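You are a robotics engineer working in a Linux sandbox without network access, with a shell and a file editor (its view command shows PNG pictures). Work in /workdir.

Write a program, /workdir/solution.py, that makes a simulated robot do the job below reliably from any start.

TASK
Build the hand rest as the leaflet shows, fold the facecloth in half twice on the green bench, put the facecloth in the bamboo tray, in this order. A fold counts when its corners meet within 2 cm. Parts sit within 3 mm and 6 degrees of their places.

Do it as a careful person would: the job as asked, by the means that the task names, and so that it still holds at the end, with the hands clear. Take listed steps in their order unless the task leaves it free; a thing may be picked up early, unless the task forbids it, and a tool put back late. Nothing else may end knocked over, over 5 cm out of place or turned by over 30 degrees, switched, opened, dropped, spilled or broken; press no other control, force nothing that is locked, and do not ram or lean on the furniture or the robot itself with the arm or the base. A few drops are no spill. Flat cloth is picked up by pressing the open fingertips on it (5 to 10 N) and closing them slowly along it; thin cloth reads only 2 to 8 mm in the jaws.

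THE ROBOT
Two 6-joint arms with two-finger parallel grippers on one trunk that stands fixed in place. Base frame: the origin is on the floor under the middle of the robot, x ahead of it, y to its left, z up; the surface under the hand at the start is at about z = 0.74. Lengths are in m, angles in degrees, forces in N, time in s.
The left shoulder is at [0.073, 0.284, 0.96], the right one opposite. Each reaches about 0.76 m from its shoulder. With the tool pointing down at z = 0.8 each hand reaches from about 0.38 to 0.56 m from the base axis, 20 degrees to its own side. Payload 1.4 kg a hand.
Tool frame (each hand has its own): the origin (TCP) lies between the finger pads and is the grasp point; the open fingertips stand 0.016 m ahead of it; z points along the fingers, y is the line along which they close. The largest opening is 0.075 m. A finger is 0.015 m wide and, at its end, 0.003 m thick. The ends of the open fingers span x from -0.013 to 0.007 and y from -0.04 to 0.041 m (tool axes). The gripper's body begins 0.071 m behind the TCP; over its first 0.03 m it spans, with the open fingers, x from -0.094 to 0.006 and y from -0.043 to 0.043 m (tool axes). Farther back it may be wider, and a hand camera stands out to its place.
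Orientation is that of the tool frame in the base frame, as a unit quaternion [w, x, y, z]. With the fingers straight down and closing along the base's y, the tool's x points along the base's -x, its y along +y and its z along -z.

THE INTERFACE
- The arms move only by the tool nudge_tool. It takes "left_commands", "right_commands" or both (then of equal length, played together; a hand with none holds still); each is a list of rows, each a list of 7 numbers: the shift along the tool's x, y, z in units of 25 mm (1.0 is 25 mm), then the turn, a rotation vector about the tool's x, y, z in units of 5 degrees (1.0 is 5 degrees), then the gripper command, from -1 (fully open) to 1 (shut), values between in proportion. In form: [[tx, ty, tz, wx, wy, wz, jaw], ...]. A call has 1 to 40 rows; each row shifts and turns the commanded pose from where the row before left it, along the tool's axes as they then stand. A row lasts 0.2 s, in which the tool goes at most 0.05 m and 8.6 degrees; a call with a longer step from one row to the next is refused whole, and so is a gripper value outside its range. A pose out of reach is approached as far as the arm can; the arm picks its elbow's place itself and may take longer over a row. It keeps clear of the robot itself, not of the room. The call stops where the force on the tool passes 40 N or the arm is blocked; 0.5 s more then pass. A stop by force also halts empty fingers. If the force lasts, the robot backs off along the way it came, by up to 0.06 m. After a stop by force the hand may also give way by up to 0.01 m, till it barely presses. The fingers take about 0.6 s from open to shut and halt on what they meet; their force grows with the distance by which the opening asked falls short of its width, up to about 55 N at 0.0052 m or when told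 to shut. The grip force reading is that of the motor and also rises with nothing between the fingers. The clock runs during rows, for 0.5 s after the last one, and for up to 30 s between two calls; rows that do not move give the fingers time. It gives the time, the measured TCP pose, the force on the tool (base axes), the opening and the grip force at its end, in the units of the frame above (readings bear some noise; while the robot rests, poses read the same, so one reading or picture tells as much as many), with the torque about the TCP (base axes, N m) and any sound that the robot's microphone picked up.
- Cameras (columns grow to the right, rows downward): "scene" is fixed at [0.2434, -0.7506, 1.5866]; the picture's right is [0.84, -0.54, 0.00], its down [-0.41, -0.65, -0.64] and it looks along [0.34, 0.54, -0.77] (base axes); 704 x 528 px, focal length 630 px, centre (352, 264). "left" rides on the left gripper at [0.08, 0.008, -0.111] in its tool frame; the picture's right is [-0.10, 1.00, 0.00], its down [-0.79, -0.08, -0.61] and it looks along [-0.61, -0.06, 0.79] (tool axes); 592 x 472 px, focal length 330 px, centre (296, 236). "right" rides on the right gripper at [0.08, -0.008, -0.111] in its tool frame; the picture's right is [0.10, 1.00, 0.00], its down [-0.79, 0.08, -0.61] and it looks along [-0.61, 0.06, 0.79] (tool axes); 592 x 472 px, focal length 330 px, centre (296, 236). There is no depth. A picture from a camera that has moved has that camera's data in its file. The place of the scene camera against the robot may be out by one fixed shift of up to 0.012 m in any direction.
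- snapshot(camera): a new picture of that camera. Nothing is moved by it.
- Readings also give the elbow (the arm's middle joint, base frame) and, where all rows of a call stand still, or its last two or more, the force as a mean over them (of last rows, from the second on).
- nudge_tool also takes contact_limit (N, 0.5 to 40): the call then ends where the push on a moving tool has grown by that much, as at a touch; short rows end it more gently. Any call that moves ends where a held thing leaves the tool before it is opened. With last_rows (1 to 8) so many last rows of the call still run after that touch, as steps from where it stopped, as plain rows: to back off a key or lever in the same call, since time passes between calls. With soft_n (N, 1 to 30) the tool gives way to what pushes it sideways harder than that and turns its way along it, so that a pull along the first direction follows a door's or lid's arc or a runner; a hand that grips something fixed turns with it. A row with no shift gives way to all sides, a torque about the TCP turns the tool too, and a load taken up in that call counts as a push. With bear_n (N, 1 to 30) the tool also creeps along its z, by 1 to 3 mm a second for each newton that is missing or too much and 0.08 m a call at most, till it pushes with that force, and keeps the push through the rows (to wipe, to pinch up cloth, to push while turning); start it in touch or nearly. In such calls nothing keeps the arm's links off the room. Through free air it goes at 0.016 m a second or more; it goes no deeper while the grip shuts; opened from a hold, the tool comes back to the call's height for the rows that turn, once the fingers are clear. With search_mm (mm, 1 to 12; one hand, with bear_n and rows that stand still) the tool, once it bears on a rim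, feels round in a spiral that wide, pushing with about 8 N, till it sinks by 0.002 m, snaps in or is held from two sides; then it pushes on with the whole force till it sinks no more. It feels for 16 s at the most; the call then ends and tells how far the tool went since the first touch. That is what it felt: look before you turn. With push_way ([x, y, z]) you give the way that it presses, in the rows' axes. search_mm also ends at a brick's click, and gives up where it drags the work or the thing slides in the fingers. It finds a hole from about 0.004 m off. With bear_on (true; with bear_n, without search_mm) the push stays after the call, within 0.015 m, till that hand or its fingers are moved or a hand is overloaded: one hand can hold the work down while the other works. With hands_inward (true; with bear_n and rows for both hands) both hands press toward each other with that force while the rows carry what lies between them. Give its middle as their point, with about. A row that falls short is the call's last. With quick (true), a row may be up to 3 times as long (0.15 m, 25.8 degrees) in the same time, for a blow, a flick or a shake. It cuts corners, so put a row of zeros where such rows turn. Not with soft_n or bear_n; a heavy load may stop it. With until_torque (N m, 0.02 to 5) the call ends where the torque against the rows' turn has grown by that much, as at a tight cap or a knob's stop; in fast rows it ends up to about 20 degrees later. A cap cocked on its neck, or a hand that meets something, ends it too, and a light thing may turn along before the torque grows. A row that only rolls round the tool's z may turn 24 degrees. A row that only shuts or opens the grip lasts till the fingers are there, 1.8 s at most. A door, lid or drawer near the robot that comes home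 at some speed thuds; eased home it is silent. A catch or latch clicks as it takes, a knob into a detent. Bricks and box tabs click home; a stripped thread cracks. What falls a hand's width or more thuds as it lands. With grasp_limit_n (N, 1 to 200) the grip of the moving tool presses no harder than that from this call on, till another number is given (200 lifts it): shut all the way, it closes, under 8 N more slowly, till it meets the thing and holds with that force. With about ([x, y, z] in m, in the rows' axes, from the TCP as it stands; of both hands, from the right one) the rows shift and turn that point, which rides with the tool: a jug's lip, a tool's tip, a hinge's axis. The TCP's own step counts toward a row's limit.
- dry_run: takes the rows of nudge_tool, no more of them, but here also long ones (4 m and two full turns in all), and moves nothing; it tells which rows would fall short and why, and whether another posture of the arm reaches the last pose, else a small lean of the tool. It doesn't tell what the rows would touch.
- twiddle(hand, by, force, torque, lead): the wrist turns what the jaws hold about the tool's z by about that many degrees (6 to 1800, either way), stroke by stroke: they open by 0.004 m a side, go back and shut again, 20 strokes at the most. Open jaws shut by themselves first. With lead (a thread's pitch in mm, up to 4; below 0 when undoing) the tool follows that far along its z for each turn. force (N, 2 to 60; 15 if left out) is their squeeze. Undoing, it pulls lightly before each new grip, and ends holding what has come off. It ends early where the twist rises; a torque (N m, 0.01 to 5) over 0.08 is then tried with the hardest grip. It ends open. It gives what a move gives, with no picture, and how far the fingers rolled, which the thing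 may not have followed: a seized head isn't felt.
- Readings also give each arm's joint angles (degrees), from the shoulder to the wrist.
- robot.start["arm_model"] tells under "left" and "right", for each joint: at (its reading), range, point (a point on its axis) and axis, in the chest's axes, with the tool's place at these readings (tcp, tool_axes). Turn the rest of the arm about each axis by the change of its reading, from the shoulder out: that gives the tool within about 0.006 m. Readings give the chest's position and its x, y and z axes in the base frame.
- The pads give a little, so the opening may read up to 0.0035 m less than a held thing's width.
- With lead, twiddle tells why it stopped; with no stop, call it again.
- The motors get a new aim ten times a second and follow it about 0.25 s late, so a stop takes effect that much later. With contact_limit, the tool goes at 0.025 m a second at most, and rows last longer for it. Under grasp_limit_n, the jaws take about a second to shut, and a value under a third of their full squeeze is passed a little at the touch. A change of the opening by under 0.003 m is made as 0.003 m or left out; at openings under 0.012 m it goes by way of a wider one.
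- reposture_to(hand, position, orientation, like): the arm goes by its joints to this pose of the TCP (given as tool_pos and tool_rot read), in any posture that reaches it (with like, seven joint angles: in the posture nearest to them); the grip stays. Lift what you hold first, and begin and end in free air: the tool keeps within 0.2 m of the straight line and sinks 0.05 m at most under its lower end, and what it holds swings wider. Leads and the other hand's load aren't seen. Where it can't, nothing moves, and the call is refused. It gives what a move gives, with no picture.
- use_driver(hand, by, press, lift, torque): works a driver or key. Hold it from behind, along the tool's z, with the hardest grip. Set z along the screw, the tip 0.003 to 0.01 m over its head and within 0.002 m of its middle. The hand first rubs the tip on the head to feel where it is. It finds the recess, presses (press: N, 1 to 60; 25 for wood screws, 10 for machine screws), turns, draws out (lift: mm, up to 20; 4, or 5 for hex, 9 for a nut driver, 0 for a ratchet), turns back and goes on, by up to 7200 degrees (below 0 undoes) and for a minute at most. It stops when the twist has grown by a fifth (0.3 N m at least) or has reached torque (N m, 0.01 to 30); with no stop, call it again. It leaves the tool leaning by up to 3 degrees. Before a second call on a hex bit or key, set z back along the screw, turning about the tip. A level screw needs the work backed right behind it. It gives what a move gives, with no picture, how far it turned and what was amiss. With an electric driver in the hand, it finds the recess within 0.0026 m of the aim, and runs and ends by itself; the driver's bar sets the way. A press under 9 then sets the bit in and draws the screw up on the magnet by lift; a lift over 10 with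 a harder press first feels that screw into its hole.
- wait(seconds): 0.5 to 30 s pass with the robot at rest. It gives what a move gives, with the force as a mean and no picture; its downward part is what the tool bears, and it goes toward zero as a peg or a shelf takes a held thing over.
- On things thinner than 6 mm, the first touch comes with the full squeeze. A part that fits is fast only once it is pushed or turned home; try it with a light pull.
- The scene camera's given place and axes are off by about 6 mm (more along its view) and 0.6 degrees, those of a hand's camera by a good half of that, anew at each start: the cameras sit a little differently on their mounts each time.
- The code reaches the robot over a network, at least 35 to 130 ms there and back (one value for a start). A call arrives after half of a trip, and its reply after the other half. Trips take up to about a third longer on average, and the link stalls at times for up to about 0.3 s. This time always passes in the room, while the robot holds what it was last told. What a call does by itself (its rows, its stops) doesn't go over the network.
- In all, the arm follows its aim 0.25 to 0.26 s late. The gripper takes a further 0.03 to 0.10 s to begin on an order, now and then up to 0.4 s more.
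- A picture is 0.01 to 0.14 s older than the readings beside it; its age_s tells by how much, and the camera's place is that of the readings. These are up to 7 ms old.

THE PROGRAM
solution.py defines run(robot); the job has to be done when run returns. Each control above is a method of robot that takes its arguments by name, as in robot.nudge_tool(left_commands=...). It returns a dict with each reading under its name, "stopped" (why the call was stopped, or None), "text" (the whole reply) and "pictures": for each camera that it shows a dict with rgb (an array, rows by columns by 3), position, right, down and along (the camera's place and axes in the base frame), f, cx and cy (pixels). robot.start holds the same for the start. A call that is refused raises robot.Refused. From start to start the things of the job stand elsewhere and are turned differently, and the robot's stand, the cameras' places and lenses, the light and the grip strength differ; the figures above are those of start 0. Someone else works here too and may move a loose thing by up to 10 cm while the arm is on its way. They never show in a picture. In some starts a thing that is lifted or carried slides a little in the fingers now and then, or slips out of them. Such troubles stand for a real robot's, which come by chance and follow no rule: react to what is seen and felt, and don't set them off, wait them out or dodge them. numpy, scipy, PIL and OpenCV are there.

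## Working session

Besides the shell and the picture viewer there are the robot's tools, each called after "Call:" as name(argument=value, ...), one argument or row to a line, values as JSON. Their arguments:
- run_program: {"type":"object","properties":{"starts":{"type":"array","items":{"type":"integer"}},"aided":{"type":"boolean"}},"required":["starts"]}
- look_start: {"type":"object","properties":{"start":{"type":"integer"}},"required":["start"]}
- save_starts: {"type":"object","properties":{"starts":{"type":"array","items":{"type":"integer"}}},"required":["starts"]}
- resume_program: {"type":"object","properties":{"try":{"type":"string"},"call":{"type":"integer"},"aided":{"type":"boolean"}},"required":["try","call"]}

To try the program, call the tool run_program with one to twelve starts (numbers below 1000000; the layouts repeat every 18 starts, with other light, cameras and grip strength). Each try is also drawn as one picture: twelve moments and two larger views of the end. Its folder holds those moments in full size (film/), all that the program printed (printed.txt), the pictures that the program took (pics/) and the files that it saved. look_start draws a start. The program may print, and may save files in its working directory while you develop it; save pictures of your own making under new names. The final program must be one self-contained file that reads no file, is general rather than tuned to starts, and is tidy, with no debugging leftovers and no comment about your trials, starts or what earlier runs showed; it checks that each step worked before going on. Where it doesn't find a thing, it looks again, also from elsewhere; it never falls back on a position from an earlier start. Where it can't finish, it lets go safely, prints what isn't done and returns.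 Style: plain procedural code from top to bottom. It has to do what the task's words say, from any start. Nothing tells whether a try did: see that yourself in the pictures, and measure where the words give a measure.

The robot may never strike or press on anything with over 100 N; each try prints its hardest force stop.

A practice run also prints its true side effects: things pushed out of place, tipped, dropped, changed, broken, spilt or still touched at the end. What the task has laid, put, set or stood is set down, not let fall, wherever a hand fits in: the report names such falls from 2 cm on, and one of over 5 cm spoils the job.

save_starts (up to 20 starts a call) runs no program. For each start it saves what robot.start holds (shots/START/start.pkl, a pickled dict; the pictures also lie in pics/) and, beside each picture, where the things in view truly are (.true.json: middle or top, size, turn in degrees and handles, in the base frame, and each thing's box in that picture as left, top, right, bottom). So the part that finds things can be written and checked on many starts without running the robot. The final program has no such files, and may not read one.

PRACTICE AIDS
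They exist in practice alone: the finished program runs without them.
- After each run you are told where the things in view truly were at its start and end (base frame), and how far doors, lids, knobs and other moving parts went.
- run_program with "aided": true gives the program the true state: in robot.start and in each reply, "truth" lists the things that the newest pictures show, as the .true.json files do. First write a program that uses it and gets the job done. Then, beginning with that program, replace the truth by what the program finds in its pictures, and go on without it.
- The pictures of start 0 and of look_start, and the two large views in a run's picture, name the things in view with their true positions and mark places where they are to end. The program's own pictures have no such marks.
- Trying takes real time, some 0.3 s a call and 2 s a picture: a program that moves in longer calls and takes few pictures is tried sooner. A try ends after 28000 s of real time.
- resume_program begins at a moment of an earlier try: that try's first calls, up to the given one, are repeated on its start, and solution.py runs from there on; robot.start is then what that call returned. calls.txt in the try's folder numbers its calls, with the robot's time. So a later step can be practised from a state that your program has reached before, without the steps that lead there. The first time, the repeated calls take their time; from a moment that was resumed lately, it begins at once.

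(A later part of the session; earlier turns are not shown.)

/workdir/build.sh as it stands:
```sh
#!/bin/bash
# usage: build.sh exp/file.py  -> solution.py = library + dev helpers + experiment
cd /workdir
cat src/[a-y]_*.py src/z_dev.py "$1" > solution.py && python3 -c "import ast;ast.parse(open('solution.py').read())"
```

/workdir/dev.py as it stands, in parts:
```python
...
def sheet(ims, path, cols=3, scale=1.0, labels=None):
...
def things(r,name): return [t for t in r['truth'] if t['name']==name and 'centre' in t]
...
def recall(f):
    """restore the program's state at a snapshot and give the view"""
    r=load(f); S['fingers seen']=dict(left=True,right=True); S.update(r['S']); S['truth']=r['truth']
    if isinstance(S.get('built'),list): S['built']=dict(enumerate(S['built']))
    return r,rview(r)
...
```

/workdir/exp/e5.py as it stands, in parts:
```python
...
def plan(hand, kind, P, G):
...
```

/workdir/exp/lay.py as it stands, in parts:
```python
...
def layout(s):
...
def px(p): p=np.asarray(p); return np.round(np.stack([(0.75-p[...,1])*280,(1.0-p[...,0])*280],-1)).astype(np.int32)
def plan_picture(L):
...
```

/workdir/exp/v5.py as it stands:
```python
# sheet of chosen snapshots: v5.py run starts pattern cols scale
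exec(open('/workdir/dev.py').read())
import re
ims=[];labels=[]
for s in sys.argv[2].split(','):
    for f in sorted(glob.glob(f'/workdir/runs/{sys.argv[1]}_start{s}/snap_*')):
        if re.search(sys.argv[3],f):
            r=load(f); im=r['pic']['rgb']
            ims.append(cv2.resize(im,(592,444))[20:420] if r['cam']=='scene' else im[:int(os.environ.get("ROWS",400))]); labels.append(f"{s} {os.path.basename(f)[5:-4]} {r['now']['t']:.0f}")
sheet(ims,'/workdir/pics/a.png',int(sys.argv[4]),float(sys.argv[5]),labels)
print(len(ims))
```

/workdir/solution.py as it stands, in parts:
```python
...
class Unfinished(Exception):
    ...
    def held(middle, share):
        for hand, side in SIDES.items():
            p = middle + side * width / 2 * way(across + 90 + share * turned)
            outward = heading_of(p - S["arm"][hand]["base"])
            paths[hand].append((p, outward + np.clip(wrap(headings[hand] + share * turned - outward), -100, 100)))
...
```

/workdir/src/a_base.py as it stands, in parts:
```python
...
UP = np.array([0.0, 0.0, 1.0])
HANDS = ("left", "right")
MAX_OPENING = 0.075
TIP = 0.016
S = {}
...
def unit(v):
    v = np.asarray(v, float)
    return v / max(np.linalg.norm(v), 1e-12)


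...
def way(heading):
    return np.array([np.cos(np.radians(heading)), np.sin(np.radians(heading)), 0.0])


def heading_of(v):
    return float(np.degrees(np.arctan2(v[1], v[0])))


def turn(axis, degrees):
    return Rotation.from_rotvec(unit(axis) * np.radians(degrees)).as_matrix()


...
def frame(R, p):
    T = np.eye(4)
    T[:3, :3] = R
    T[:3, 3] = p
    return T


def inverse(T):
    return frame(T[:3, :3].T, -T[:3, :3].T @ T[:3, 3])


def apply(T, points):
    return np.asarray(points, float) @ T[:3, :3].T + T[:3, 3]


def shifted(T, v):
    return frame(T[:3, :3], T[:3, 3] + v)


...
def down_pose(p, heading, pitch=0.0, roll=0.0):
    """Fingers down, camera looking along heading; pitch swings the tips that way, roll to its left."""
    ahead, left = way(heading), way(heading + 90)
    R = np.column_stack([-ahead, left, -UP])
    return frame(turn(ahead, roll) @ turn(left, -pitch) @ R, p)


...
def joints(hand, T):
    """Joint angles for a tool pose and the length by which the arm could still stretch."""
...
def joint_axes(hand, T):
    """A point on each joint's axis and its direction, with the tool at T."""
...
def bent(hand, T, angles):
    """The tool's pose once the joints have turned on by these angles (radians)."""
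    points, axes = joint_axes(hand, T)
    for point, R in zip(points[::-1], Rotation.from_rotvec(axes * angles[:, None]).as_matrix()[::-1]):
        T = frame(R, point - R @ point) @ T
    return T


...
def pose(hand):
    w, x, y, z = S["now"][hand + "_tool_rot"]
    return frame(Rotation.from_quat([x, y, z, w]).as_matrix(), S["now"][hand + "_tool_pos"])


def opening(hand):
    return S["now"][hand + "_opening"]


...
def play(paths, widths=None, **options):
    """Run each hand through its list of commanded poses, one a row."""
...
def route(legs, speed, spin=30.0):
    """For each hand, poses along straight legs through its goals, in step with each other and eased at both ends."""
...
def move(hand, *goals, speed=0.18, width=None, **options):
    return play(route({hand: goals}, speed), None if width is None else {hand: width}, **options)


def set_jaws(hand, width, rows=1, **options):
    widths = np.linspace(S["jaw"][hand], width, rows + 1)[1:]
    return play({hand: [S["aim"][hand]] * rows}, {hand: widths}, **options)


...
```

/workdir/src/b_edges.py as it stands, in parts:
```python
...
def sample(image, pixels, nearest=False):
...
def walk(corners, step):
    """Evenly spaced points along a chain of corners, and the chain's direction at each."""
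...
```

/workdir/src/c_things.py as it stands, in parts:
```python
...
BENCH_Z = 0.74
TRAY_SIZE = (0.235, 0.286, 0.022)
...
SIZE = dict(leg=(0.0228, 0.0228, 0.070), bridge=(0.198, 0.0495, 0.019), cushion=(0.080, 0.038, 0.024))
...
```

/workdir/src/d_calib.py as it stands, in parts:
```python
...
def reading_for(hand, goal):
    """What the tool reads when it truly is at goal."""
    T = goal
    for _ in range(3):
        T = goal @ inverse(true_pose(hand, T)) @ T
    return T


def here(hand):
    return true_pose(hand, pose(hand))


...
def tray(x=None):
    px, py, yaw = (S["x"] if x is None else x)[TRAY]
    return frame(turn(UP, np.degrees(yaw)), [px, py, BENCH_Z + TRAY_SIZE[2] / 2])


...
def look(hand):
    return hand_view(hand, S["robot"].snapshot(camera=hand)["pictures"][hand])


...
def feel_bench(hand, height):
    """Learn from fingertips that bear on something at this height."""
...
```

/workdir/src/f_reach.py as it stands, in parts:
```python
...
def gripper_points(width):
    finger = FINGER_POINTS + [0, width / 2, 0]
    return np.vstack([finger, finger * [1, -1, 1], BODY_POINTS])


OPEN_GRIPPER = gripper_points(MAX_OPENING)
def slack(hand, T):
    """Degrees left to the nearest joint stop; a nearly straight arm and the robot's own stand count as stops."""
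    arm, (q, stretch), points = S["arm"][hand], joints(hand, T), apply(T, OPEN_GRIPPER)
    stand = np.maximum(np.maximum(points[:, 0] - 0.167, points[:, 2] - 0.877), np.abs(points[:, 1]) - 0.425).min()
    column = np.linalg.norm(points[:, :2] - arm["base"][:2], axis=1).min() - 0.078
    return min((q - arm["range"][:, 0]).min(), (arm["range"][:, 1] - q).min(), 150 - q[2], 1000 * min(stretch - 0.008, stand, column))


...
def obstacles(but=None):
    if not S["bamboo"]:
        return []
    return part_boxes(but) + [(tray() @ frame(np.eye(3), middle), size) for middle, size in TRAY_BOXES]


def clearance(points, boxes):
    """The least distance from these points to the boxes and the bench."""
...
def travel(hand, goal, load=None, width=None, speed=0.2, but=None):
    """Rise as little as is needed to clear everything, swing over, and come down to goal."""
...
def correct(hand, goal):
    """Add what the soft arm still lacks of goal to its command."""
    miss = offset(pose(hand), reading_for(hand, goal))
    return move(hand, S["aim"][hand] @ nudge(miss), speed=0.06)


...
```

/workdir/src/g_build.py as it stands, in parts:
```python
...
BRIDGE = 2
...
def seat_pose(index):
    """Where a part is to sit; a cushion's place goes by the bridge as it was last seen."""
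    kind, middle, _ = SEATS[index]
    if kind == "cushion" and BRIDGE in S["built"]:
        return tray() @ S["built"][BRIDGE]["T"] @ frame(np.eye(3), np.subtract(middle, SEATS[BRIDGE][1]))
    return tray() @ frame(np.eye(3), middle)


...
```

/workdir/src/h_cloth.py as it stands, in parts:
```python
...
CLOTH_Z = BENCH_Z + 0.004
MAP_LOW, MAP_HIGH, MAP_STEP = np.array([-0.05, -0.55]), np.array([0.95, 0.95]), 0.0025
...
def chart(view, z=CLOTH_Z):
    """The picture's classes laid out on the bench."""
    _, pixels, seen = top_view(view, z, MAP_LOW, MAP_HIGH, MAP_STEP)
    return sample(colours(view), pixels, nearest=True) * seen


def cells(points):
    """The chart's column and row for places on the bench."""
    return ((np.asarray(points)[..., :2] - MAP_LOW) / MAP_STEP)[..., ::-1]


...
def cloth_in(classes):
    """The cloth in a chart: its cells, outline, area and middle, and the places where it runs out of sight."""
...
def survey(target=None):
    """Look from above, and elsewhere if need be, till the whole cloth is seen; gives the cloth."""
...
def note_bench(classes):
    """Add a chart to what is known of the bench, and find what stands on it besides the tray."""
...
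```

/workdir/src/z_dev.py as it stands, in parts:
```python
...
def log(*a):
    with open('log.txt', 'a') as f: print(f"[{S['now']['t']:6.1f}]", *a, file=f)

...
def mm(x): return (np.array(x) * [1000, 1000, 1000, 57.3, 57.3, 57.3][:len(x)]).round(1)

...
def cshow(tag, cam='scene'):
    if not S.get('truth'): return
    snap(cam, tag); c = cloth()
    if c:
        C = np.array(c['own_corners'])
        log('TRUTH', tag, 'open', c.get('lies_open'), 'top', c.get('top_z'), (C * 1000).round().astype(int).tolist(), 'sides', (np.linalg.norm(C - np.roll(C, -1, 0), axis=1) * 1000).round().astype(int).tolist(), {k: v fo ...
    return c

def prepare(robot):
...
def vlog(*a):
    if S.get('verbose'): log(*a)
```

```bash
cd /workdir; cat exp/lay.py; cat exp/v4.py; cat dev.py; cat exp/e9.py; cat exp/e6.py
```

```text
exec(open('/workdir/dev.py').read())
def layout(s):
    if os.path.exists(f'/workdir/exp/layout{s}.pkl'): return load(f'/workdir/exp/layout{s}.pkl')
    out={}
    for d in glob.glob('/workdir/runs/*_start*'):
        if int(d.split('start')[1])%18==s:
            for f in sorted(glob.glob(d+'/snap_*'))[:14]:
                for t in load(f).get('truth') or []:
                    if t['name']!='facecloth': out.setdefault(t['name']+(' top' if 'top' in t and 'centre' not in t else ''),t)
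    for f in glob.glob(f'/workdir/shots/{s}/pics/*.true.json')+glob.glob(f'/workdir/shots/{s}/*.true.json'):
        j=json.load(open(f)); j=j if isinstance(j,list) else j.get('things',j)
        for t in j:
            key=t['name']+(' top' if 'top' in t and 'centre' not in t else '')
            out[key]=t
    pickle.dump(out,open(f'/workdir/exp/layout{s}.pkl','wb'))
    return out
def rect(c,yaw,size): return apply(frame(turn(UP,yaw),c),[[a*size[0]/2,b*size[1]/2,0] for a,b in ((1,1),(-1,1),(-1,-1),(1,-1))])
def px(p): p=np.asarray(p); return np.round(np.stack([(0.75-p[...,1])*280,(1.0-p[...,0])*280],-1)).astype(np.int32)
def plan_picture(L):
    im=np.full((290,390,3),40,np.uint8)
    b=L['green bench top']; cv2.fillConvexPoly(im,px(rect(b['top'],b['yaw'],(0.847,0.695))),(60,150,90))
    t=L['bamboo tray']; cv2.fillConvexPoly(im,px(rect(t['centre'],t['yaw'],TRAY_SIZE)),(200,160,80))
    cv2.fillConvexPoly(im,px(rect(apply(tframe(t),[0,0.1105,0]),t['yaw'],SIZE['bridge'])),(90,50,30))
    if 'hand rest leaflet' in L:
        l=L['hand rest leaflet']; cv2.fillConvexPoly(im,px(rect(l['centre'],l['yaw'],l['size'])),(240,240,240))
    if 'facecloth' in L: cv2.fillConvexPoly(im,px(np.array(L['facecloth']['corners'])),(255,80,160))
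    for y in (0.3,-0.3):
        cv2.circle(im,tuple(px([0.06,y]).tolist()),6,(0,0,0),-1)
        for r in (0.47,0.6): cv2.circle(im,tuple(px([0.06,y]).tolist()),int(r*280),(0,0,200),1)
    return im
if __name__=='__main__':
    ims=[]
    for s in range(18):
        L=layout(s); ims.append(plan_picture(L))
    sheet(ims,'/workdir/pics/a.png',4,1.0,list(range(18)))
exec(open('/workdir/dev.py').read())
import time
for d in sorted(glob.glob(f'/workdir/runs/012_start*'))[1:]:
    fs=sorted(glob.glob(d+'/snap_*survey*')); S['bench']=0
    c=None
    for f in fs:
        b=S['bench']; r,v=recall(f); S['bench']=b; ch=chart(v); note_bench(ch); cc=cloth_in(ch)
        if cc and (c is None or len(cc['hidden'])<len(c['hidden'])): c=cc
    t=time.time(); S['square']=work_square(); print(d, S['square'][:2,3], heading_of(S['square'][:3,0]), time.time()-t)
    pairs=corner_pairs(c); print([(round(float(m),3),a['p'][:2].round(2).tolist(),b['p'][:2].round(2).tolist()) for m,a,b in pairs[:3]])
    t=time.time(); print(plan_pair(*pairs[0][1:])[0], time.time()-t)
    S['cloth']=c; print(cloth_shift(v,pairs[0][1]['p']))
import glob, pickle, json, sys, os
src=''.join(open(f).read() for f in sorted(glob.glob('/workdir/src/[a-y]_*.py')))
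exec(compile(src,'lib','exec'))
np.set_printoptions(precision=4, suppress=True, linewidth=200)
def load(f): return pickle.load(open(f,'rb'))
def start(s): return load(f'/workdir/shots/{s}/start.pkl')
class _R: pass
_r=_R(); _r.start=start(0); begin(_r); start_filter(_r.start)
def sheet(ims, path, cols=3, scale=1.0, labels=None):
    h=max(i.shape[0] for i in ims); w=max(i.shape[1] for i in ims)
    rows=(len(ims)+cols-1)//cols
    M=np.zeros((rows*h,cols*w,3),np.uint8)
    for k,i in enumerate(ims):
        if i.ndim==2: i=np.dstack([i]*3)
        M[(k//cols)*h:(k//cols)*h+i.shape[0],(k%cols)*w:(k%cols)*w+i.shape[1]]=i
        if labels: cv2.putText(M,str(labels[k]),((k%cols)*w+4,(k//cols)*h+int(14/scale)),cv2.FONT_HERSHEY_SIMPLEX,0.45/scale,(255,255,0),max(1,int(1/scale)))
    if scale!=1: M=cv2.resize(M,None,fx=scale,fy=scale,interpolation=cv2.INTER_AREA if scale<1 else cv2.INTER_CUBIC)
    cv2.imwrite(path,M[...,::-1])
def tframe(t): return frame(turn(UP,t['yaw']), t['centre'])
def things(r,name): return [t for t in r['truth'] if t['name']==name and 'centre' in t]
def rview(r):
    S['now']=r['now']
    return view_of(r['pic']) if r['cam']=='scene' else hand_view(r['cam'],r['pic'])
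def restart(s):
    st=start(s) if isinstance(s,int) else s
    _r.start=st; begin(_r); start_filter(st)
def draw(v, items, k=2, rows=None, mask=False):
    im=cv2.resize(v['rgb'],None,fx=k,fy=k,interpolation=cv2.INTER_CUBIC)
    if mask:
        cs,_=cv2.findContours(cv2.resize(v['free'],None,fx=k,fy=k,interpolation=cv2.INTER_NEAREST),cv2.RETR_LIST,cv2.CHAIN_APPROX_NONE); cv2.drawContours(im,cs,-1,(255,0,255),1)
    for it in items:
        X,u,a,b=seen_edges(v,it[0],it[1],it[2] if len(it)>2 else [])
        for q in u: cv2.circle(im,tuple(np.round(((q+0.5)*k-0.5)*16).astype(int)),int(16*max(1,k/2)),it[3] if len(it)>3 else (0,60,255),-1,cv2.LINE_AA,4)
    return im[:int(rows*k)] if rows else im
NAME={'brass leg':'leg','walnut bridge':'bridge','wrist cushion':'cushion'}
def calls(d):
    out=[]
    with open(d+'/calls.pkl','rb') as f:
        try:
            while True: out.append(pickle.load(f))
        except EOFError: return out
def recall(f):
    """restore the program's state at a snapshot and give the view"""
    r=load(f); S['fingers seen']=dict(left=True,right=True); S.update(r['S']); S['truth']=r['truth']
    if isinstance(S.get('built'),list): S['built']=dict(enumerate(S['built']))
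    return r,rview(r)
def log(*a): pass
def mm(x): return (np.array(x)*[1000,1000,1000,57.3,57.3,57.3][:len(x)]).round(1)
def in_tray(k): return []
def off_truth(*a): return ''
def show(*a): pass
S.update(loose=[],built={},bamboo={})

def run(robot):
    prepare(robot)
    c = survey()
    S['square'] = work_square()
    for k in range(3):
        where = spread_out(c)
        c = survey(where)
        cshow('after')
        if c['area'] > 0.074: break
    print(S['now']['t'])

def run(robot):
    dev_begin(robot); start_filter(S['robot'].start)
    S.update(loose=[], built={}, bamboo={})
    view = find_tray(S['robot'].start); note_parts(view); hand = view['hand']
    log([in_tray(k) for k in SIZE])
    build_hand_rest(hand)
    print([in_tray(k) for k in SIZE], S['now']['t'])
```

```bash
cd /workdir; rm -f pics/a.png; python3 exp/lay.py; ls pics/a.png
```

```text
pics/a.png
```

View /workdir/pics/a.png

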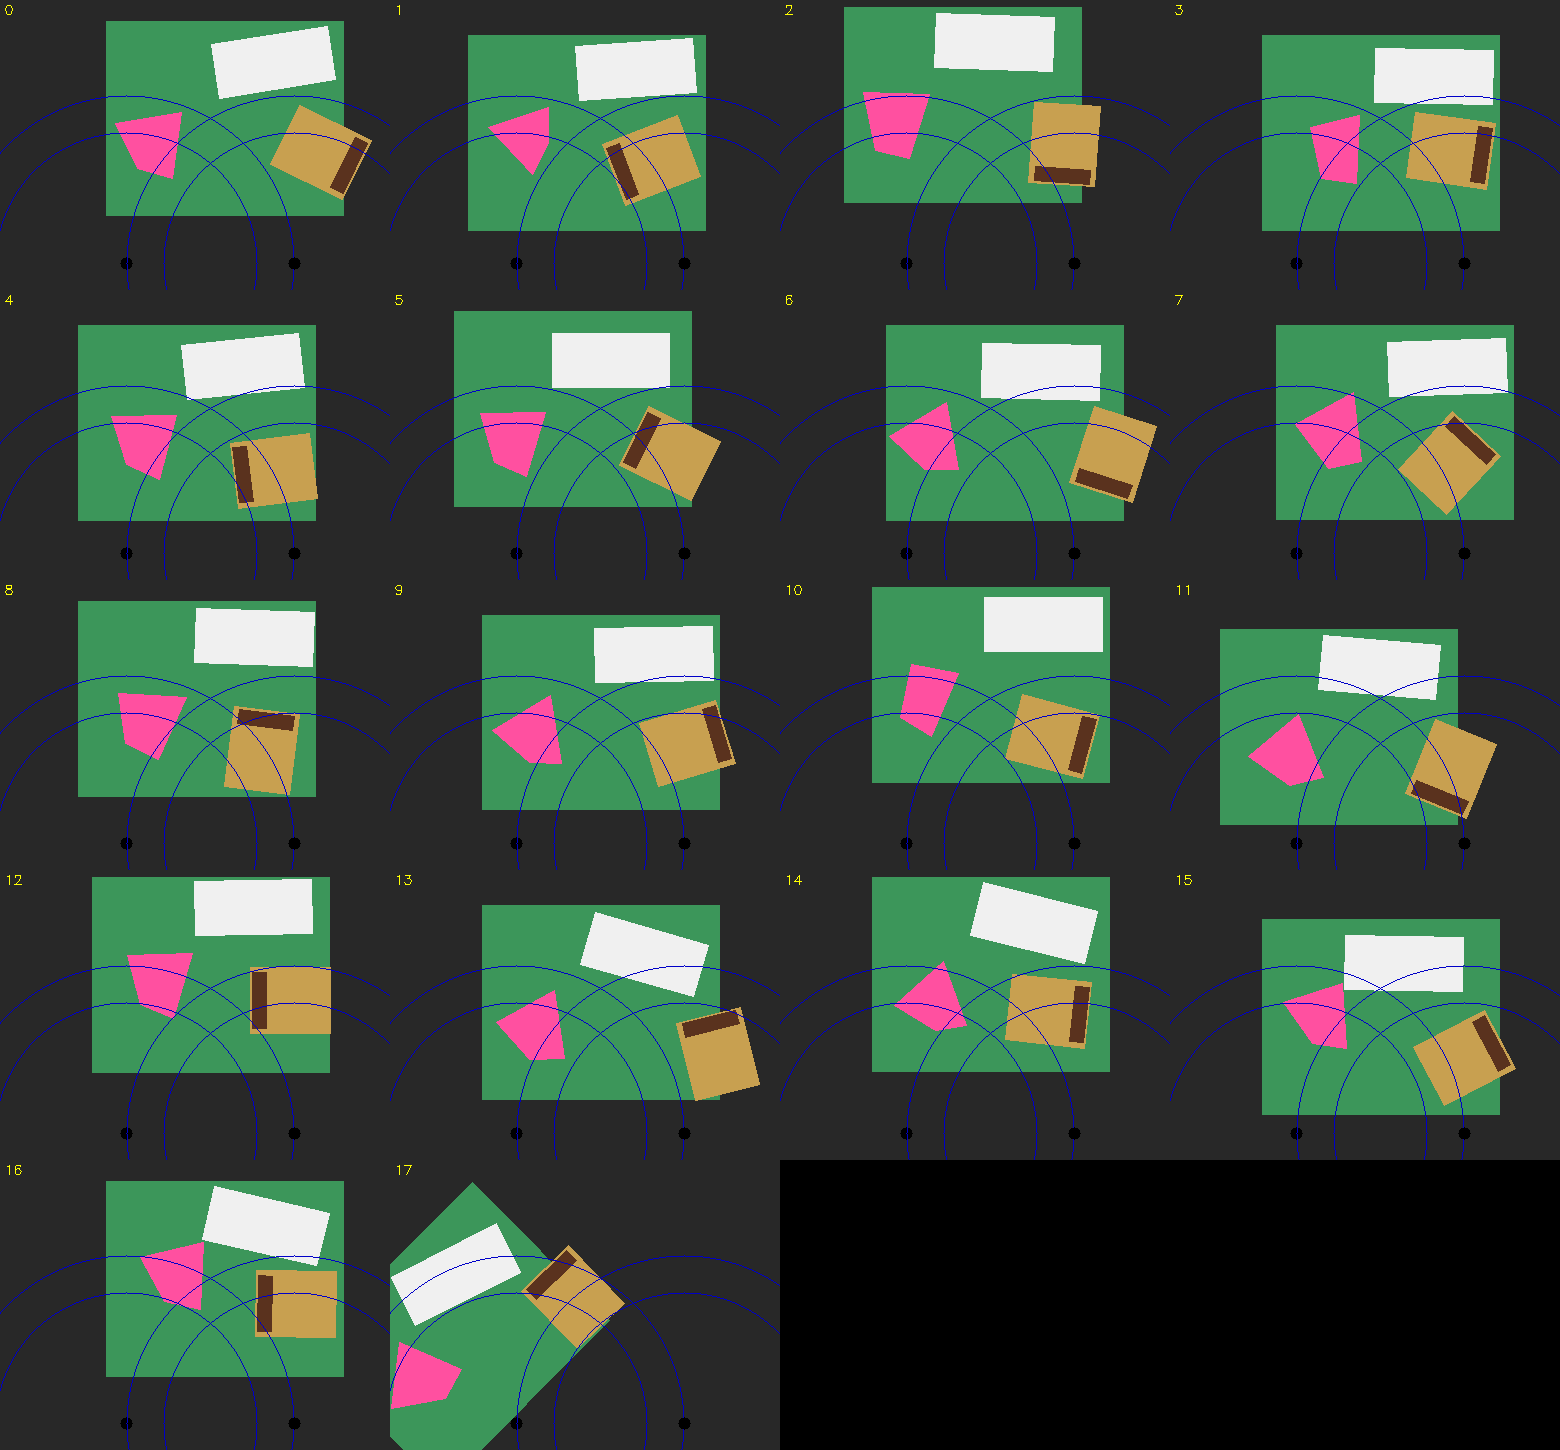

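```bash
cd /workdir; rm -f pics/a.png; ls runs/015_start4 | head -40 | tr '\n' ' '; ROWS=330 python3 exp/v5.py 015 3,4,14 'survey|0(09|15|21|23|25)_left_hover' 3 0.8
```

```text
calls.pkl calls.txt film film.png log.txt pics printed.txt snap_001_right_locate_tray.pkl snap_002_left_meet_tray.pkl snap_003_scene_survey.pkl snap_004_left_survey.pkl snap_005_left_survey.pkl snap_006_left_hover.pkl snap_007_left_held.pkl snap_008_left_hover.pkl snap_009_left_held.pkl snap_010_left_hover.pkl snap_011_left_held.pkl snap_012_left_hover.pkl snap_013_left_hover.pkl snap_014_left_held.pkl snap_015_left_hover.pkl snap_016_left_held.pkl snap_017_left_hover.pkl snap_018_left_hover.pkl snap_019_left_held.pkl snap_020_left_hover.pkl snap_021_left_held.pkl snap_022_left_hover.pkl snap_023_left_held.pkl snap_024_left_hover.pkl snap_025_left_hover.pkl snap_026_left_held.pkl snap_027_left_hover.pkl snap_028_left_hover.pkl snap_029_left_held.pkl solution.py 19
```

View /workdir/pics/a.png

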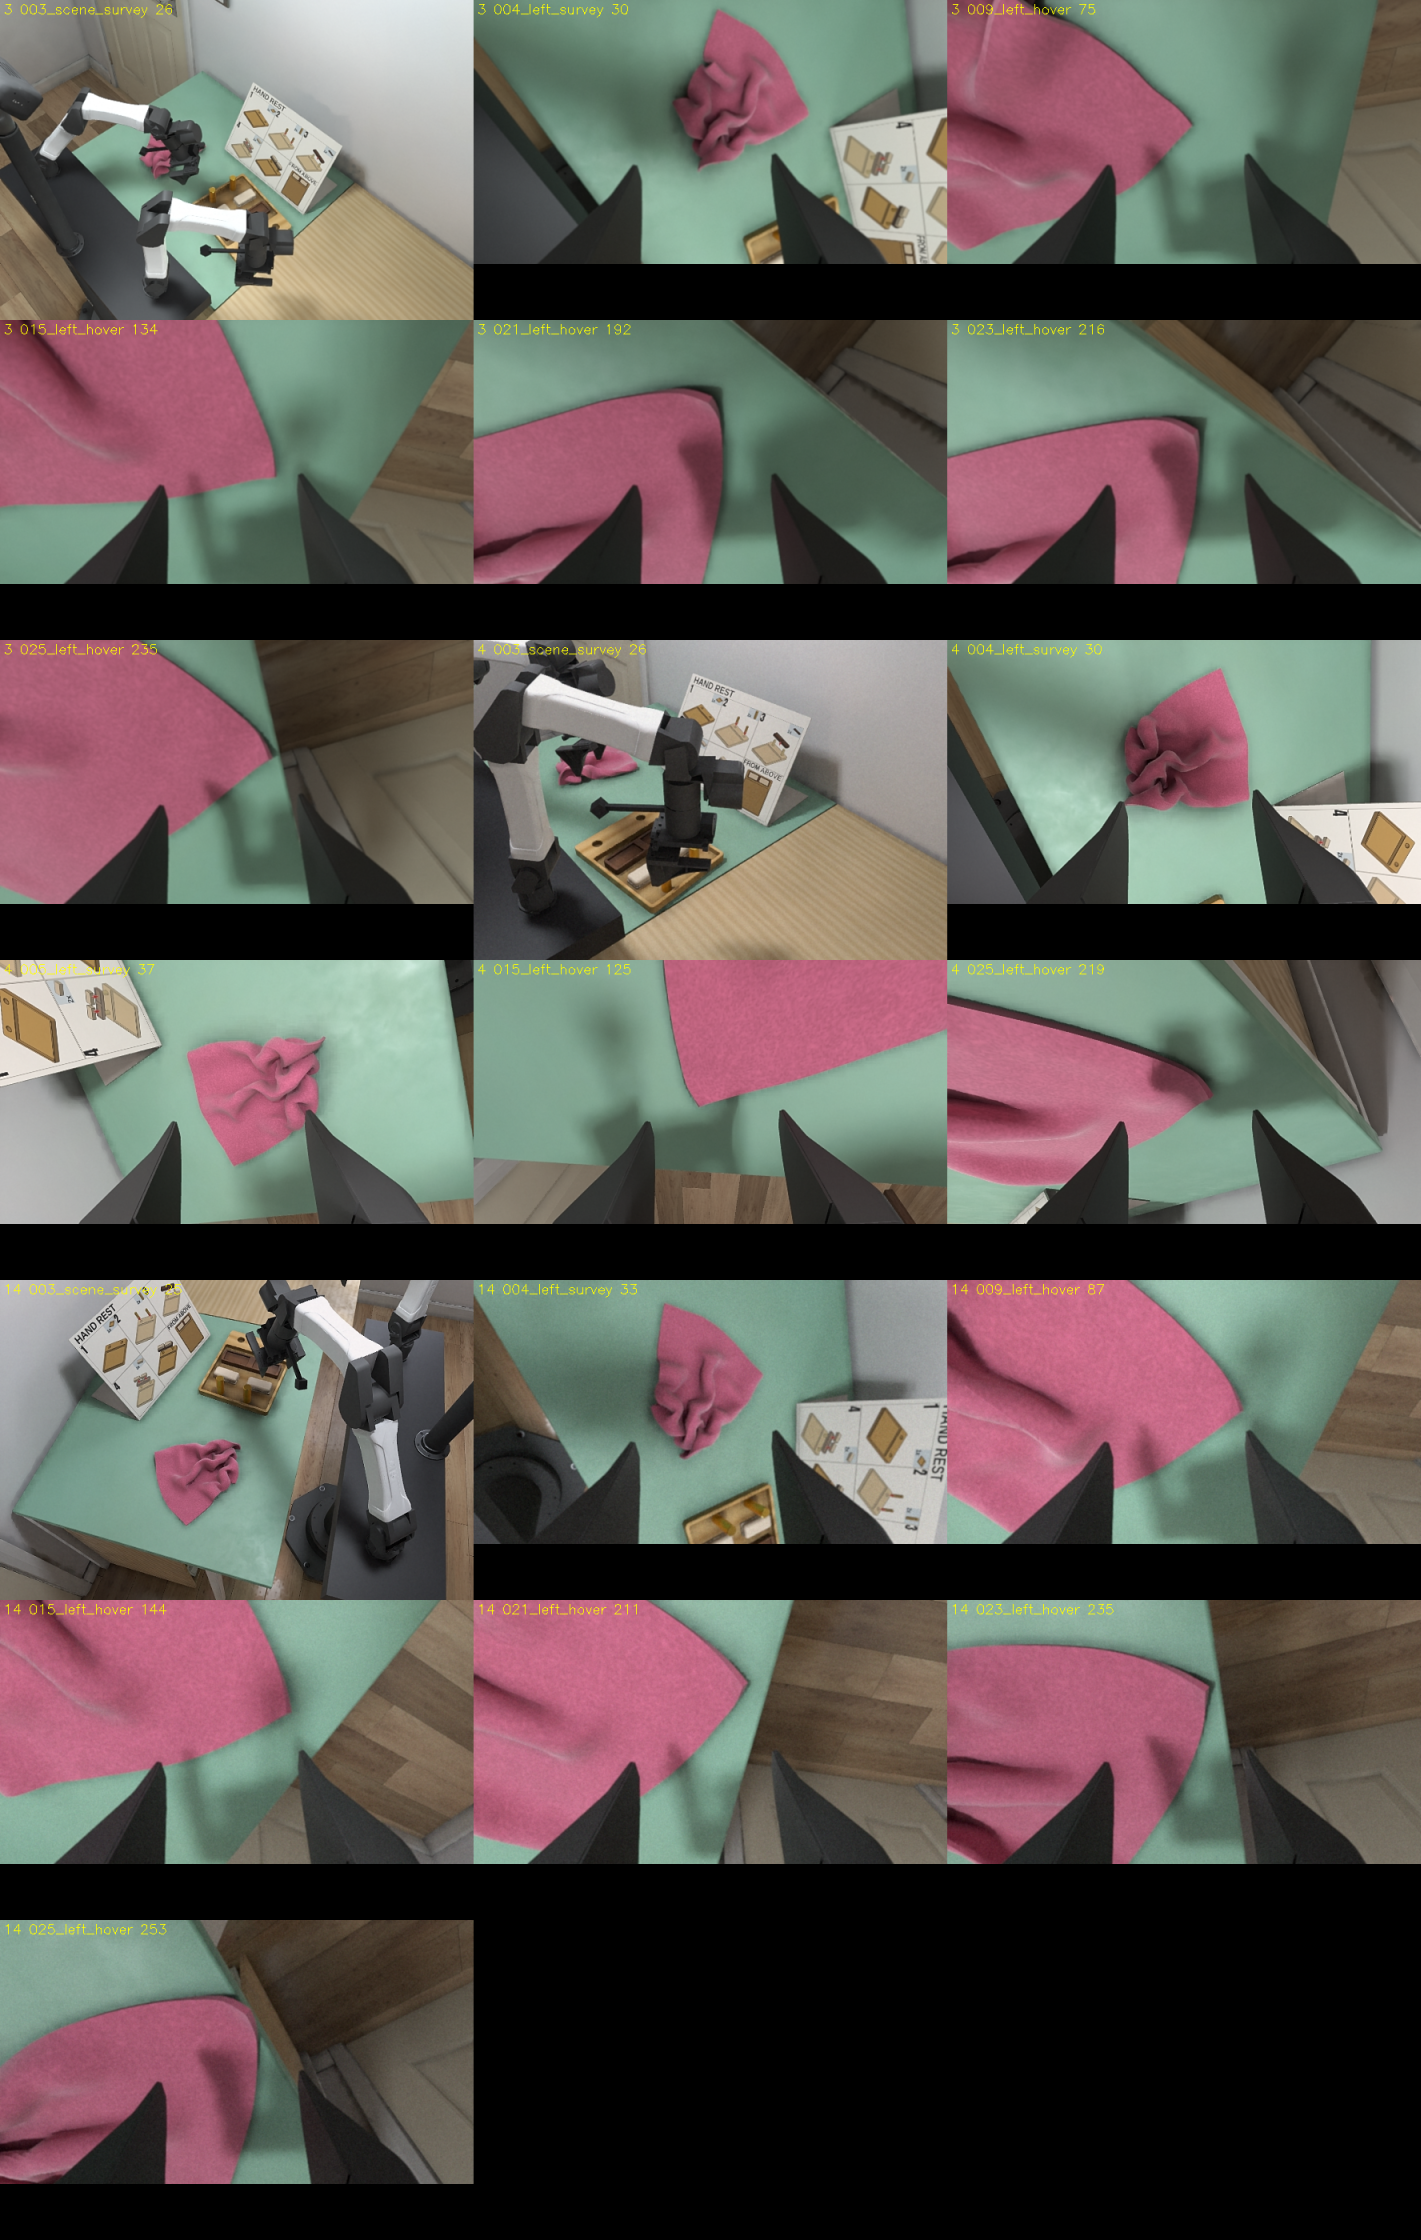

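```bash
cd /workdir; cp -r src /workdir/src_v15 2>/dev/null; cat > src/i_handle.py <<'E'


# ---------------------------------------------------------------- handling the cloth

SIDE = 0.298
STIFFNESS = np.array([80.0, 80.0, 80.0, 10.0, 10.0, 10.0])
QUARTERS = np.array([[-1, -1, 0], [1, -1, 0], [1, 1, 0], [-1, 1, 0]]) / 2
PINCH_WIDTH, PINCH_DEPTH = 0.04, 0.026


def tips(T):
    return apply(T, [0, 0, TIP])


def tip_pose(p, heading, pitch=0.0):
    T = down_pose(p, heading, pitch)
    return shifted(T, -TIP * T[:3, 2])


def leaning(hand, p, heading):
    """The fingertips at p, the tool leaning outward as little as the arm needs."""
    axis, upright = way(heading_of(p - S["arm"][hand]["base"]) - 90), down_pose(p, heading)[:3, :3]
    options = [turn(axis, lean) @ upright for lean in [*range(0, 61, 2), *range(-2, -21, -2)]]
    return max((frame(R, p - TIP * R[:, 2]) for R in options), key=lambda T: min(slack(hand, T), 6.0))


def strain(hand, points):
    """How awkward it is for a hand to have its fingertips on the bench at these places."""
    r = np.linalg.norm((np.asarray(points) - S["arm"][hand]["base"])[..., :2], axis=-1)
    lean = np.maximum(r - 0.47, 0) * 215
    return lean ** 2 / 30 + 3000 * np.maximum(0.27 - r, 0) + 3000 * np.maximum(0.23 - np.asarray(points)[..., 0], 0)


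def crowding(points):
    """Cost of cloth at these places (the last but one axis) for lying off the free bench or near other things."""
    at = cells(points)
    local = np.abs(apply(inverse(tray()), points)[..., :2]) - np.array(TRAY_SIZE[:2]) / 2
    rest = np.abs(apply(inverse(seat_pose(BRIDGE)), points)[..., :2]) - np.array(SIZE["bridge"][:2]) / 2
    inside = sample(cv2.distanceTransform(S["free"], cv2.DIST_L2, 3) * MAP_STEP, at, nearest=True)
    lacks = [0.025 - inside, 0.05 - sample(S["distance"], at), 0.035 - local.max(-1), 0.08 - rest.max(-1)]
    return 2500 * np.maximum(lacks, 0).max(-1).sum(0) + 5 * (inside == 0).sum(-1)


def squares():
    """Corners of many places for the spread cloth (near right, far right, far left, near left) and the cost of each."""
    xs, ys, yaws = (a.ravel() for a in np.meshgrid(np.arange(0.3, 0.56, 0.01), np.arange(-0.2, 0.5, 0.01), np.arange(-60, 61, 5)))
    turns = Rotation.from_rotvec(np.outer(np.radians(yaws), UP)).as_matrix()
    corners = np.einsum("nij,kj->nki", turns, SIDE * QUARTERS) + np.column_stack([xs, ys, 0 * xs + CLOTH_Z])[:, None]
    cost = crowding(np.concatenate([corners + s * (np.roll(corners, 1, 1) - corners) for s in (0, 0.25, 0.5, 0.75)], 1))
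    return corners, cost + strain("right", corners[:, :2]).sum(1) + strain("left", corners[:, 2:]).sum(1)


def four_corners(cloth):
    """The outline's outermost points along the two crossed lines on which it is longest, counterclockwise."""
    reach = cloth["outline"] @ np.array([way(heading) for heading in range(0, 360, 2)]).T
    first = reach.max(0).reshape(4, -1).sum(0).argmax()
    return cloth["outline"][reach.argmax(0)[first::45]]


def plan_pinch(hand, spot, inward, leeway=0, width=PINCH_WIDTH):
    """Cost and pose of the best way to set one fingertip on spot and the other outside it, on the bench."""
    boxes, points, plans = obstacles(), gripper_points(width + 0.01), []
    for swing in range(-leeway, leeway + 1, 10):
        p = spot - width / 2 * way(inward + swing)
        for heading in (inward + swing + 90, inward + swing - 90):
            for pitch in range(-15, 41, 5):
                T = tip_pose([*p[:2], BENCH_Z], heading, pitch)
                reach = min(slack(hand, T), slack(hand, shifted(T, 0.06 * UP)) + 3)
                cost = abs(pitch) + swing ** 2 / 60 + 15 * max(0, 7 - reach)
                if reach > -5:
                    at = apply(shifted(T, 0.015 * UP), points)
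                    room = min(clearance(at, boxes), (sample(S["distance"], cells(at)) + 0.2 * (at[:, 2] - BENCH_Z)).min() - 0.025)
                    cost += 1e4 * max(0, 0.012 - room) + 0.03 * abs(joints(hand, T)[0][5])
                plans.append((cost, T))
    return min(plans, key=lambda plan: plan[0])


def apart(poses):
    """The gap between the two arms' grippers and links."""
    clouds = [np.vstack([apply(T, OPEN_GRIPPER), walk(joint_axes(hand, T)[0][1:5], 0.03)[0]]) for hand, T in poses.items()]
    return np.linalg.norm(clouds[0][:, None] - clouds[1], axis=2).min()


def hover(hand, T):
    """Go above a pinch and look."""
    above = leaning(hand, tips(T) + 0.07 * UP, heading_of(-T[:3, 0]))
    travel(hand, shifted(T, 0.07 * UP) if slack(hand, shifted(T, 0.07 * UP)) > 0 else above, width=MAX_OPENING, speed=0.25)
    return look(hand)


def outermost(view, p, inward):
    """The cloth's outermost point near p in this picture; None if the cloth does not end there."""
    cloth = cloth_in(chart(view))
    if not cloth:
        return None
    off = cloth["outline"] - p
    best = cloth["outline"][(off @ inward + 0.25 * np.linalg.norm(off, axis=1) + 9 * (np.linalg.norm(off, axis=1) > 0.05)).argmin()]
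    return best if np.linalg.norm(best - p) < 0.045 else None


def pressing(hand, force):
    """The command under which the soft arm presses this much harder with its fingertips, without sliding."""
    points, axes = joint_axes(hand, pose(hand))
    torques = (np.cross(tips(pose(hand)) - points, -force * UP) * axes).sum(1)
    return bent(hand, S["aim"][hand], torques / STIFFNESS)


def push(hand):
    return S["now"][hand + "_contact_force"][2]


def pinch(hand, T, inward, width=PINCH_WIDTH, force=7.0, draw=0.3, rows=6):
    """Press the open fingertips on the cloth, close them slowly and lift a little; True if cloth is held."""
    draw = draw * width * T[:3, 1] * np.sign(T[:3, 1] @ inward)
    S["jaw"][hand] = width
    for height in (0.025, 0.012, 0.010):
        if height > 0.01 or np.linalg.norm((tips(here(hand)) - tips(T))[:2]) > 0.002:
            correct(hand, shifted(T, height * UP))
    if np.linalg.norm(tips(here(hand)) - tips(T)) > 0.03:
        return False
    free = push(hand)
    vlog('  above', hand, mm(tips(here(hand)) - tips(T)), S['now'][hand + '_contact_force'])  #dev
    for step in (tips(here(hand))[2] - BENCH_Z + 0.002, 0.006, 0.006, 0.006, 0.006):
        before = pose(hand)[2, 3]
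        move(hand, shifted(S["aim"][hand], -step * UP), speed=0.04)
        vlog('  touch', mm(tips(here(hand)) - tips(T)), S['now'][hand + '_contact_force'])  #dev
        if push(hand) > max(free, 0) + 1.5 and before - pose(hand)[2, 3] < step - 0.003:
            break
    light = S["aim"][hand]
    move(hand, pressing(hand, max(force - push(hand), 2.0)), speed=0.04)
    vlog('  press', mm(tips(here(hand)) - tips(T)), S['now'][hand + '_contact_force'])  #dev
    stages = np.linspace(0, 1, rows + 1)[1:]
    play({hand: [shifted(S["aim"][hand], s * (draw - 0.001 * UP)) for s in stages]}, {hand: width * (1 - stages)})
    set_jaws(hand, 0.0)
    log('  shut', hand, mm(tips(here(hand)) - tips(T)), S['now'][hand + '_contact_force'], opening(hand))  #dev
    if opening(hand) < 0.004:
        feel_bench(hand, BENCH_Z + 0.001)
    move(hand, shifted(light, draw), shifted(light, draw + 0.02 * UP), speed=0.06)
    return holds_cloth(hand)


def holds_cloth(hand):
    return opening(hand) > 0.001


def let_go(hands, back=(0, 0, 0), width=0.03):
    """Open the fingers and lift them off the cloth."""
    play({hand: [S["aim"][hand]] * 3 for hand in hands}, {hand: width for hand in hands})
    play(route({hand: [shifted(S["aim"][hand], np.add(back, 0.06 * UP))] for hand in hands}, 0.08))


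def carry(paths, speed=0.1):
    """Take the fingertips of each hand through its (place, heading) pairs."""
    return play(route({hand: [reading_for(hand, leaning(hand, p, heading)) for p, heading in path] for hand, path in paths.items()}, speed))


def facing(hand):
    """The heading of a hand's tool, were it stood upright."""
    R = here(hand)[:3, :3]
    return heading_of(-Rotation.align_vectors([-UP], [R[:, 2]])[0].as_matrix() @ R[:, 0])


def target_for(corners):
    """The square to spread the cloth on, as a place for each of its corners."""
    places, cost = S["squares"]
    options = [(cost + 3000 * ((places - np.roll(corners, -k, 0)) ** 2).sum((1, 2)), k) for k in range(4)]
    total, k = min(options, key=lambda option: option[0].min())
    log('target', places[total.argmin()].mean(0)[:2], 'cost', round(cost[total.argmin()]), 'of', round(cost.min()))  #dev
    return np.roll(places[total.argmin()], k, 0)


def pull(hand, corner, inward, goal):
    """Pinch the cloth at a corner and draw that along the bench to goal."""
    cost, T = plan_pinch(hand, corner + PINCH_DEPTH * inward, heading_of(inward), 40)
    seen = outermost(hover(hand, T), corner, inward)
    log('pull', hand, corner[:2], '->', goal[:2], 'cost', round(cost), 'seen', None if seen is None else mm(seen - corner)[:2])  #dev
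    if seen is None:
        return
    if pinch(hand, shifted(T, seen - corner), inward):
        start = tips(here(hand))
        end = goal + seen - corner + 0.016 * inward + 0.008 * UP
        carry({hand: [(start + s * (end - start), facing(hand)) for s in (0.3, 0.6, 1.0)]})
        log('  pulled', mm(tips(here(hand)) - end), opening(hand))  #dev
    let_go([hand])


def spread_out(cloth):
    """One step toward a flat cloth; gives the place where it then lies."""
    corners = four_corners(cloth)
    goals = target_for(corners)
    outward = np.array([unit(p - corners.mean(0)) for p in corners])
    need = ((goals - corners) * outward).sum(1) + 0.5 * np.linalg.norm(goals - corners, axis=1)
    k = need.argmax()
    log('need', mm(need[:3]), mm(need[3:]), 'area', round(cloth['area'], 4))  #dev
    pull(min(HANDS, key=lambda hand: strain(hand, [corners[k], goals[k]]).sum() + 25 * (hand != S["hand"])), corners[k], -outward[k], goals[k])
    return (cloth["middle"] + goals.mean(0)) / 2
E
cat > exp/e12.py <<'E'

def run(robot):
    prepare(robot)
    c = survey(); S['hand'] = 'left'
    for k in range(8):
        S['squares'] = squares()
        cshow('state')
        where = spread_out(c)
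        c = survey(where)
    cshow('state')
    print(S['now']['t'])
E
./build.sh exp/e12.py
cat > exp/v8.py <<'E'
exec(open('/workdir/exp/lay.py').read().split("if __name__")[0])
import time
ims=[]
for d in sorted(glob.glob(f'/workdir/runs/012_start*'))+sorted(glob.glob(f'/workdir/runs/015_start*')):
    s=int(d.split('start')[1])
    fs=sorted(glob.glob(d+'/snap_*left_survey*')); S['bench']=0
    c=None
    for f in fs:
        b=S['bench']; r,v=recall(f); S['bench']=np.maximum(b,S.get('bench',0)); ch=chart(v); note_bench(ch); cc=cloth_in(ch)
        if cc and (c is None or len(cc['hidden'])<len(c['hidden'])): c=cc
    if c is None: continue
    t=time.time(); S['squares']=squares(); t=time.time()-t
    P,cost=S['squares']; im=plan_picture(layout(s%18))
    cv2.polylines(im,[px(P[cost.argmin()])],True,(255,255,0),1)
    C=four_corners(c); G=target_for(C)
    cv2.polylines(im,[px(G)],True,(0,255,255),1); cv2.polylines(im,[px(c['outline'])],True,(0,0,0),1)
    for a,b in zip(C,G): cv2.line(im,tuple(px(a).tolist()),tuple(px(b).tolist()),(255,255,255),1)
    cv2.putText(im,f'{s} {cost.min():.0f}',(5,20),0,0.6,(255,255,0),1); ims.append(im[40:250]); print(s,round(t,1),end='; ')
sheet(ims,'/workdir/pics/a.png',4,1.0)
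E
rm -f pics/a.png; python3 exp/v8.py
```

```text
11 0.4; 12 0.2; 13 0.2; 15 0.2; 17 0.2; 1 0.2; 13 0.2; 14 0.2; 3 0.2; 4 0.2; 6 0.2; 7 0.2; 9 0.2; 
```

View /workdir/pics/a.png

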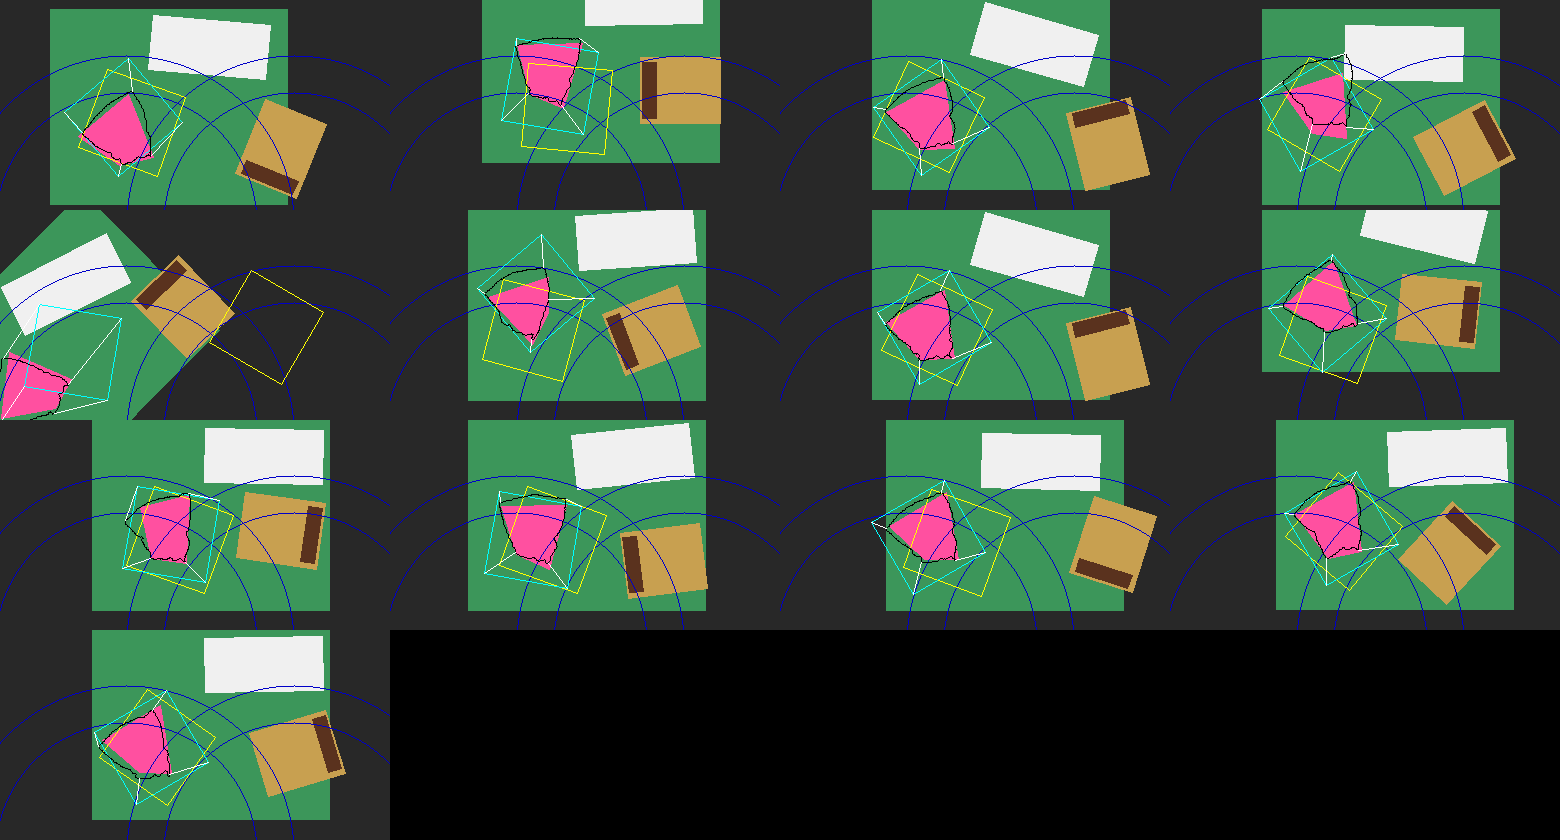

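```bash
cd /workdir; sed -i 's/return 2500 \* np.maximum(lacks, 0).max(-1).sum(0) + 5 \* (inside == 0).sum(-1)/return 5000 * np.maximum(lacks, 0).max(-1).sum(0) + 60 * (inside == 0).sum(-1)/; s/cost + 3000 \* ((places/cost + 1500 * ((places/' src/i_handle.py; ./build.sh exp/e12.py
```

```text
(no output)
```

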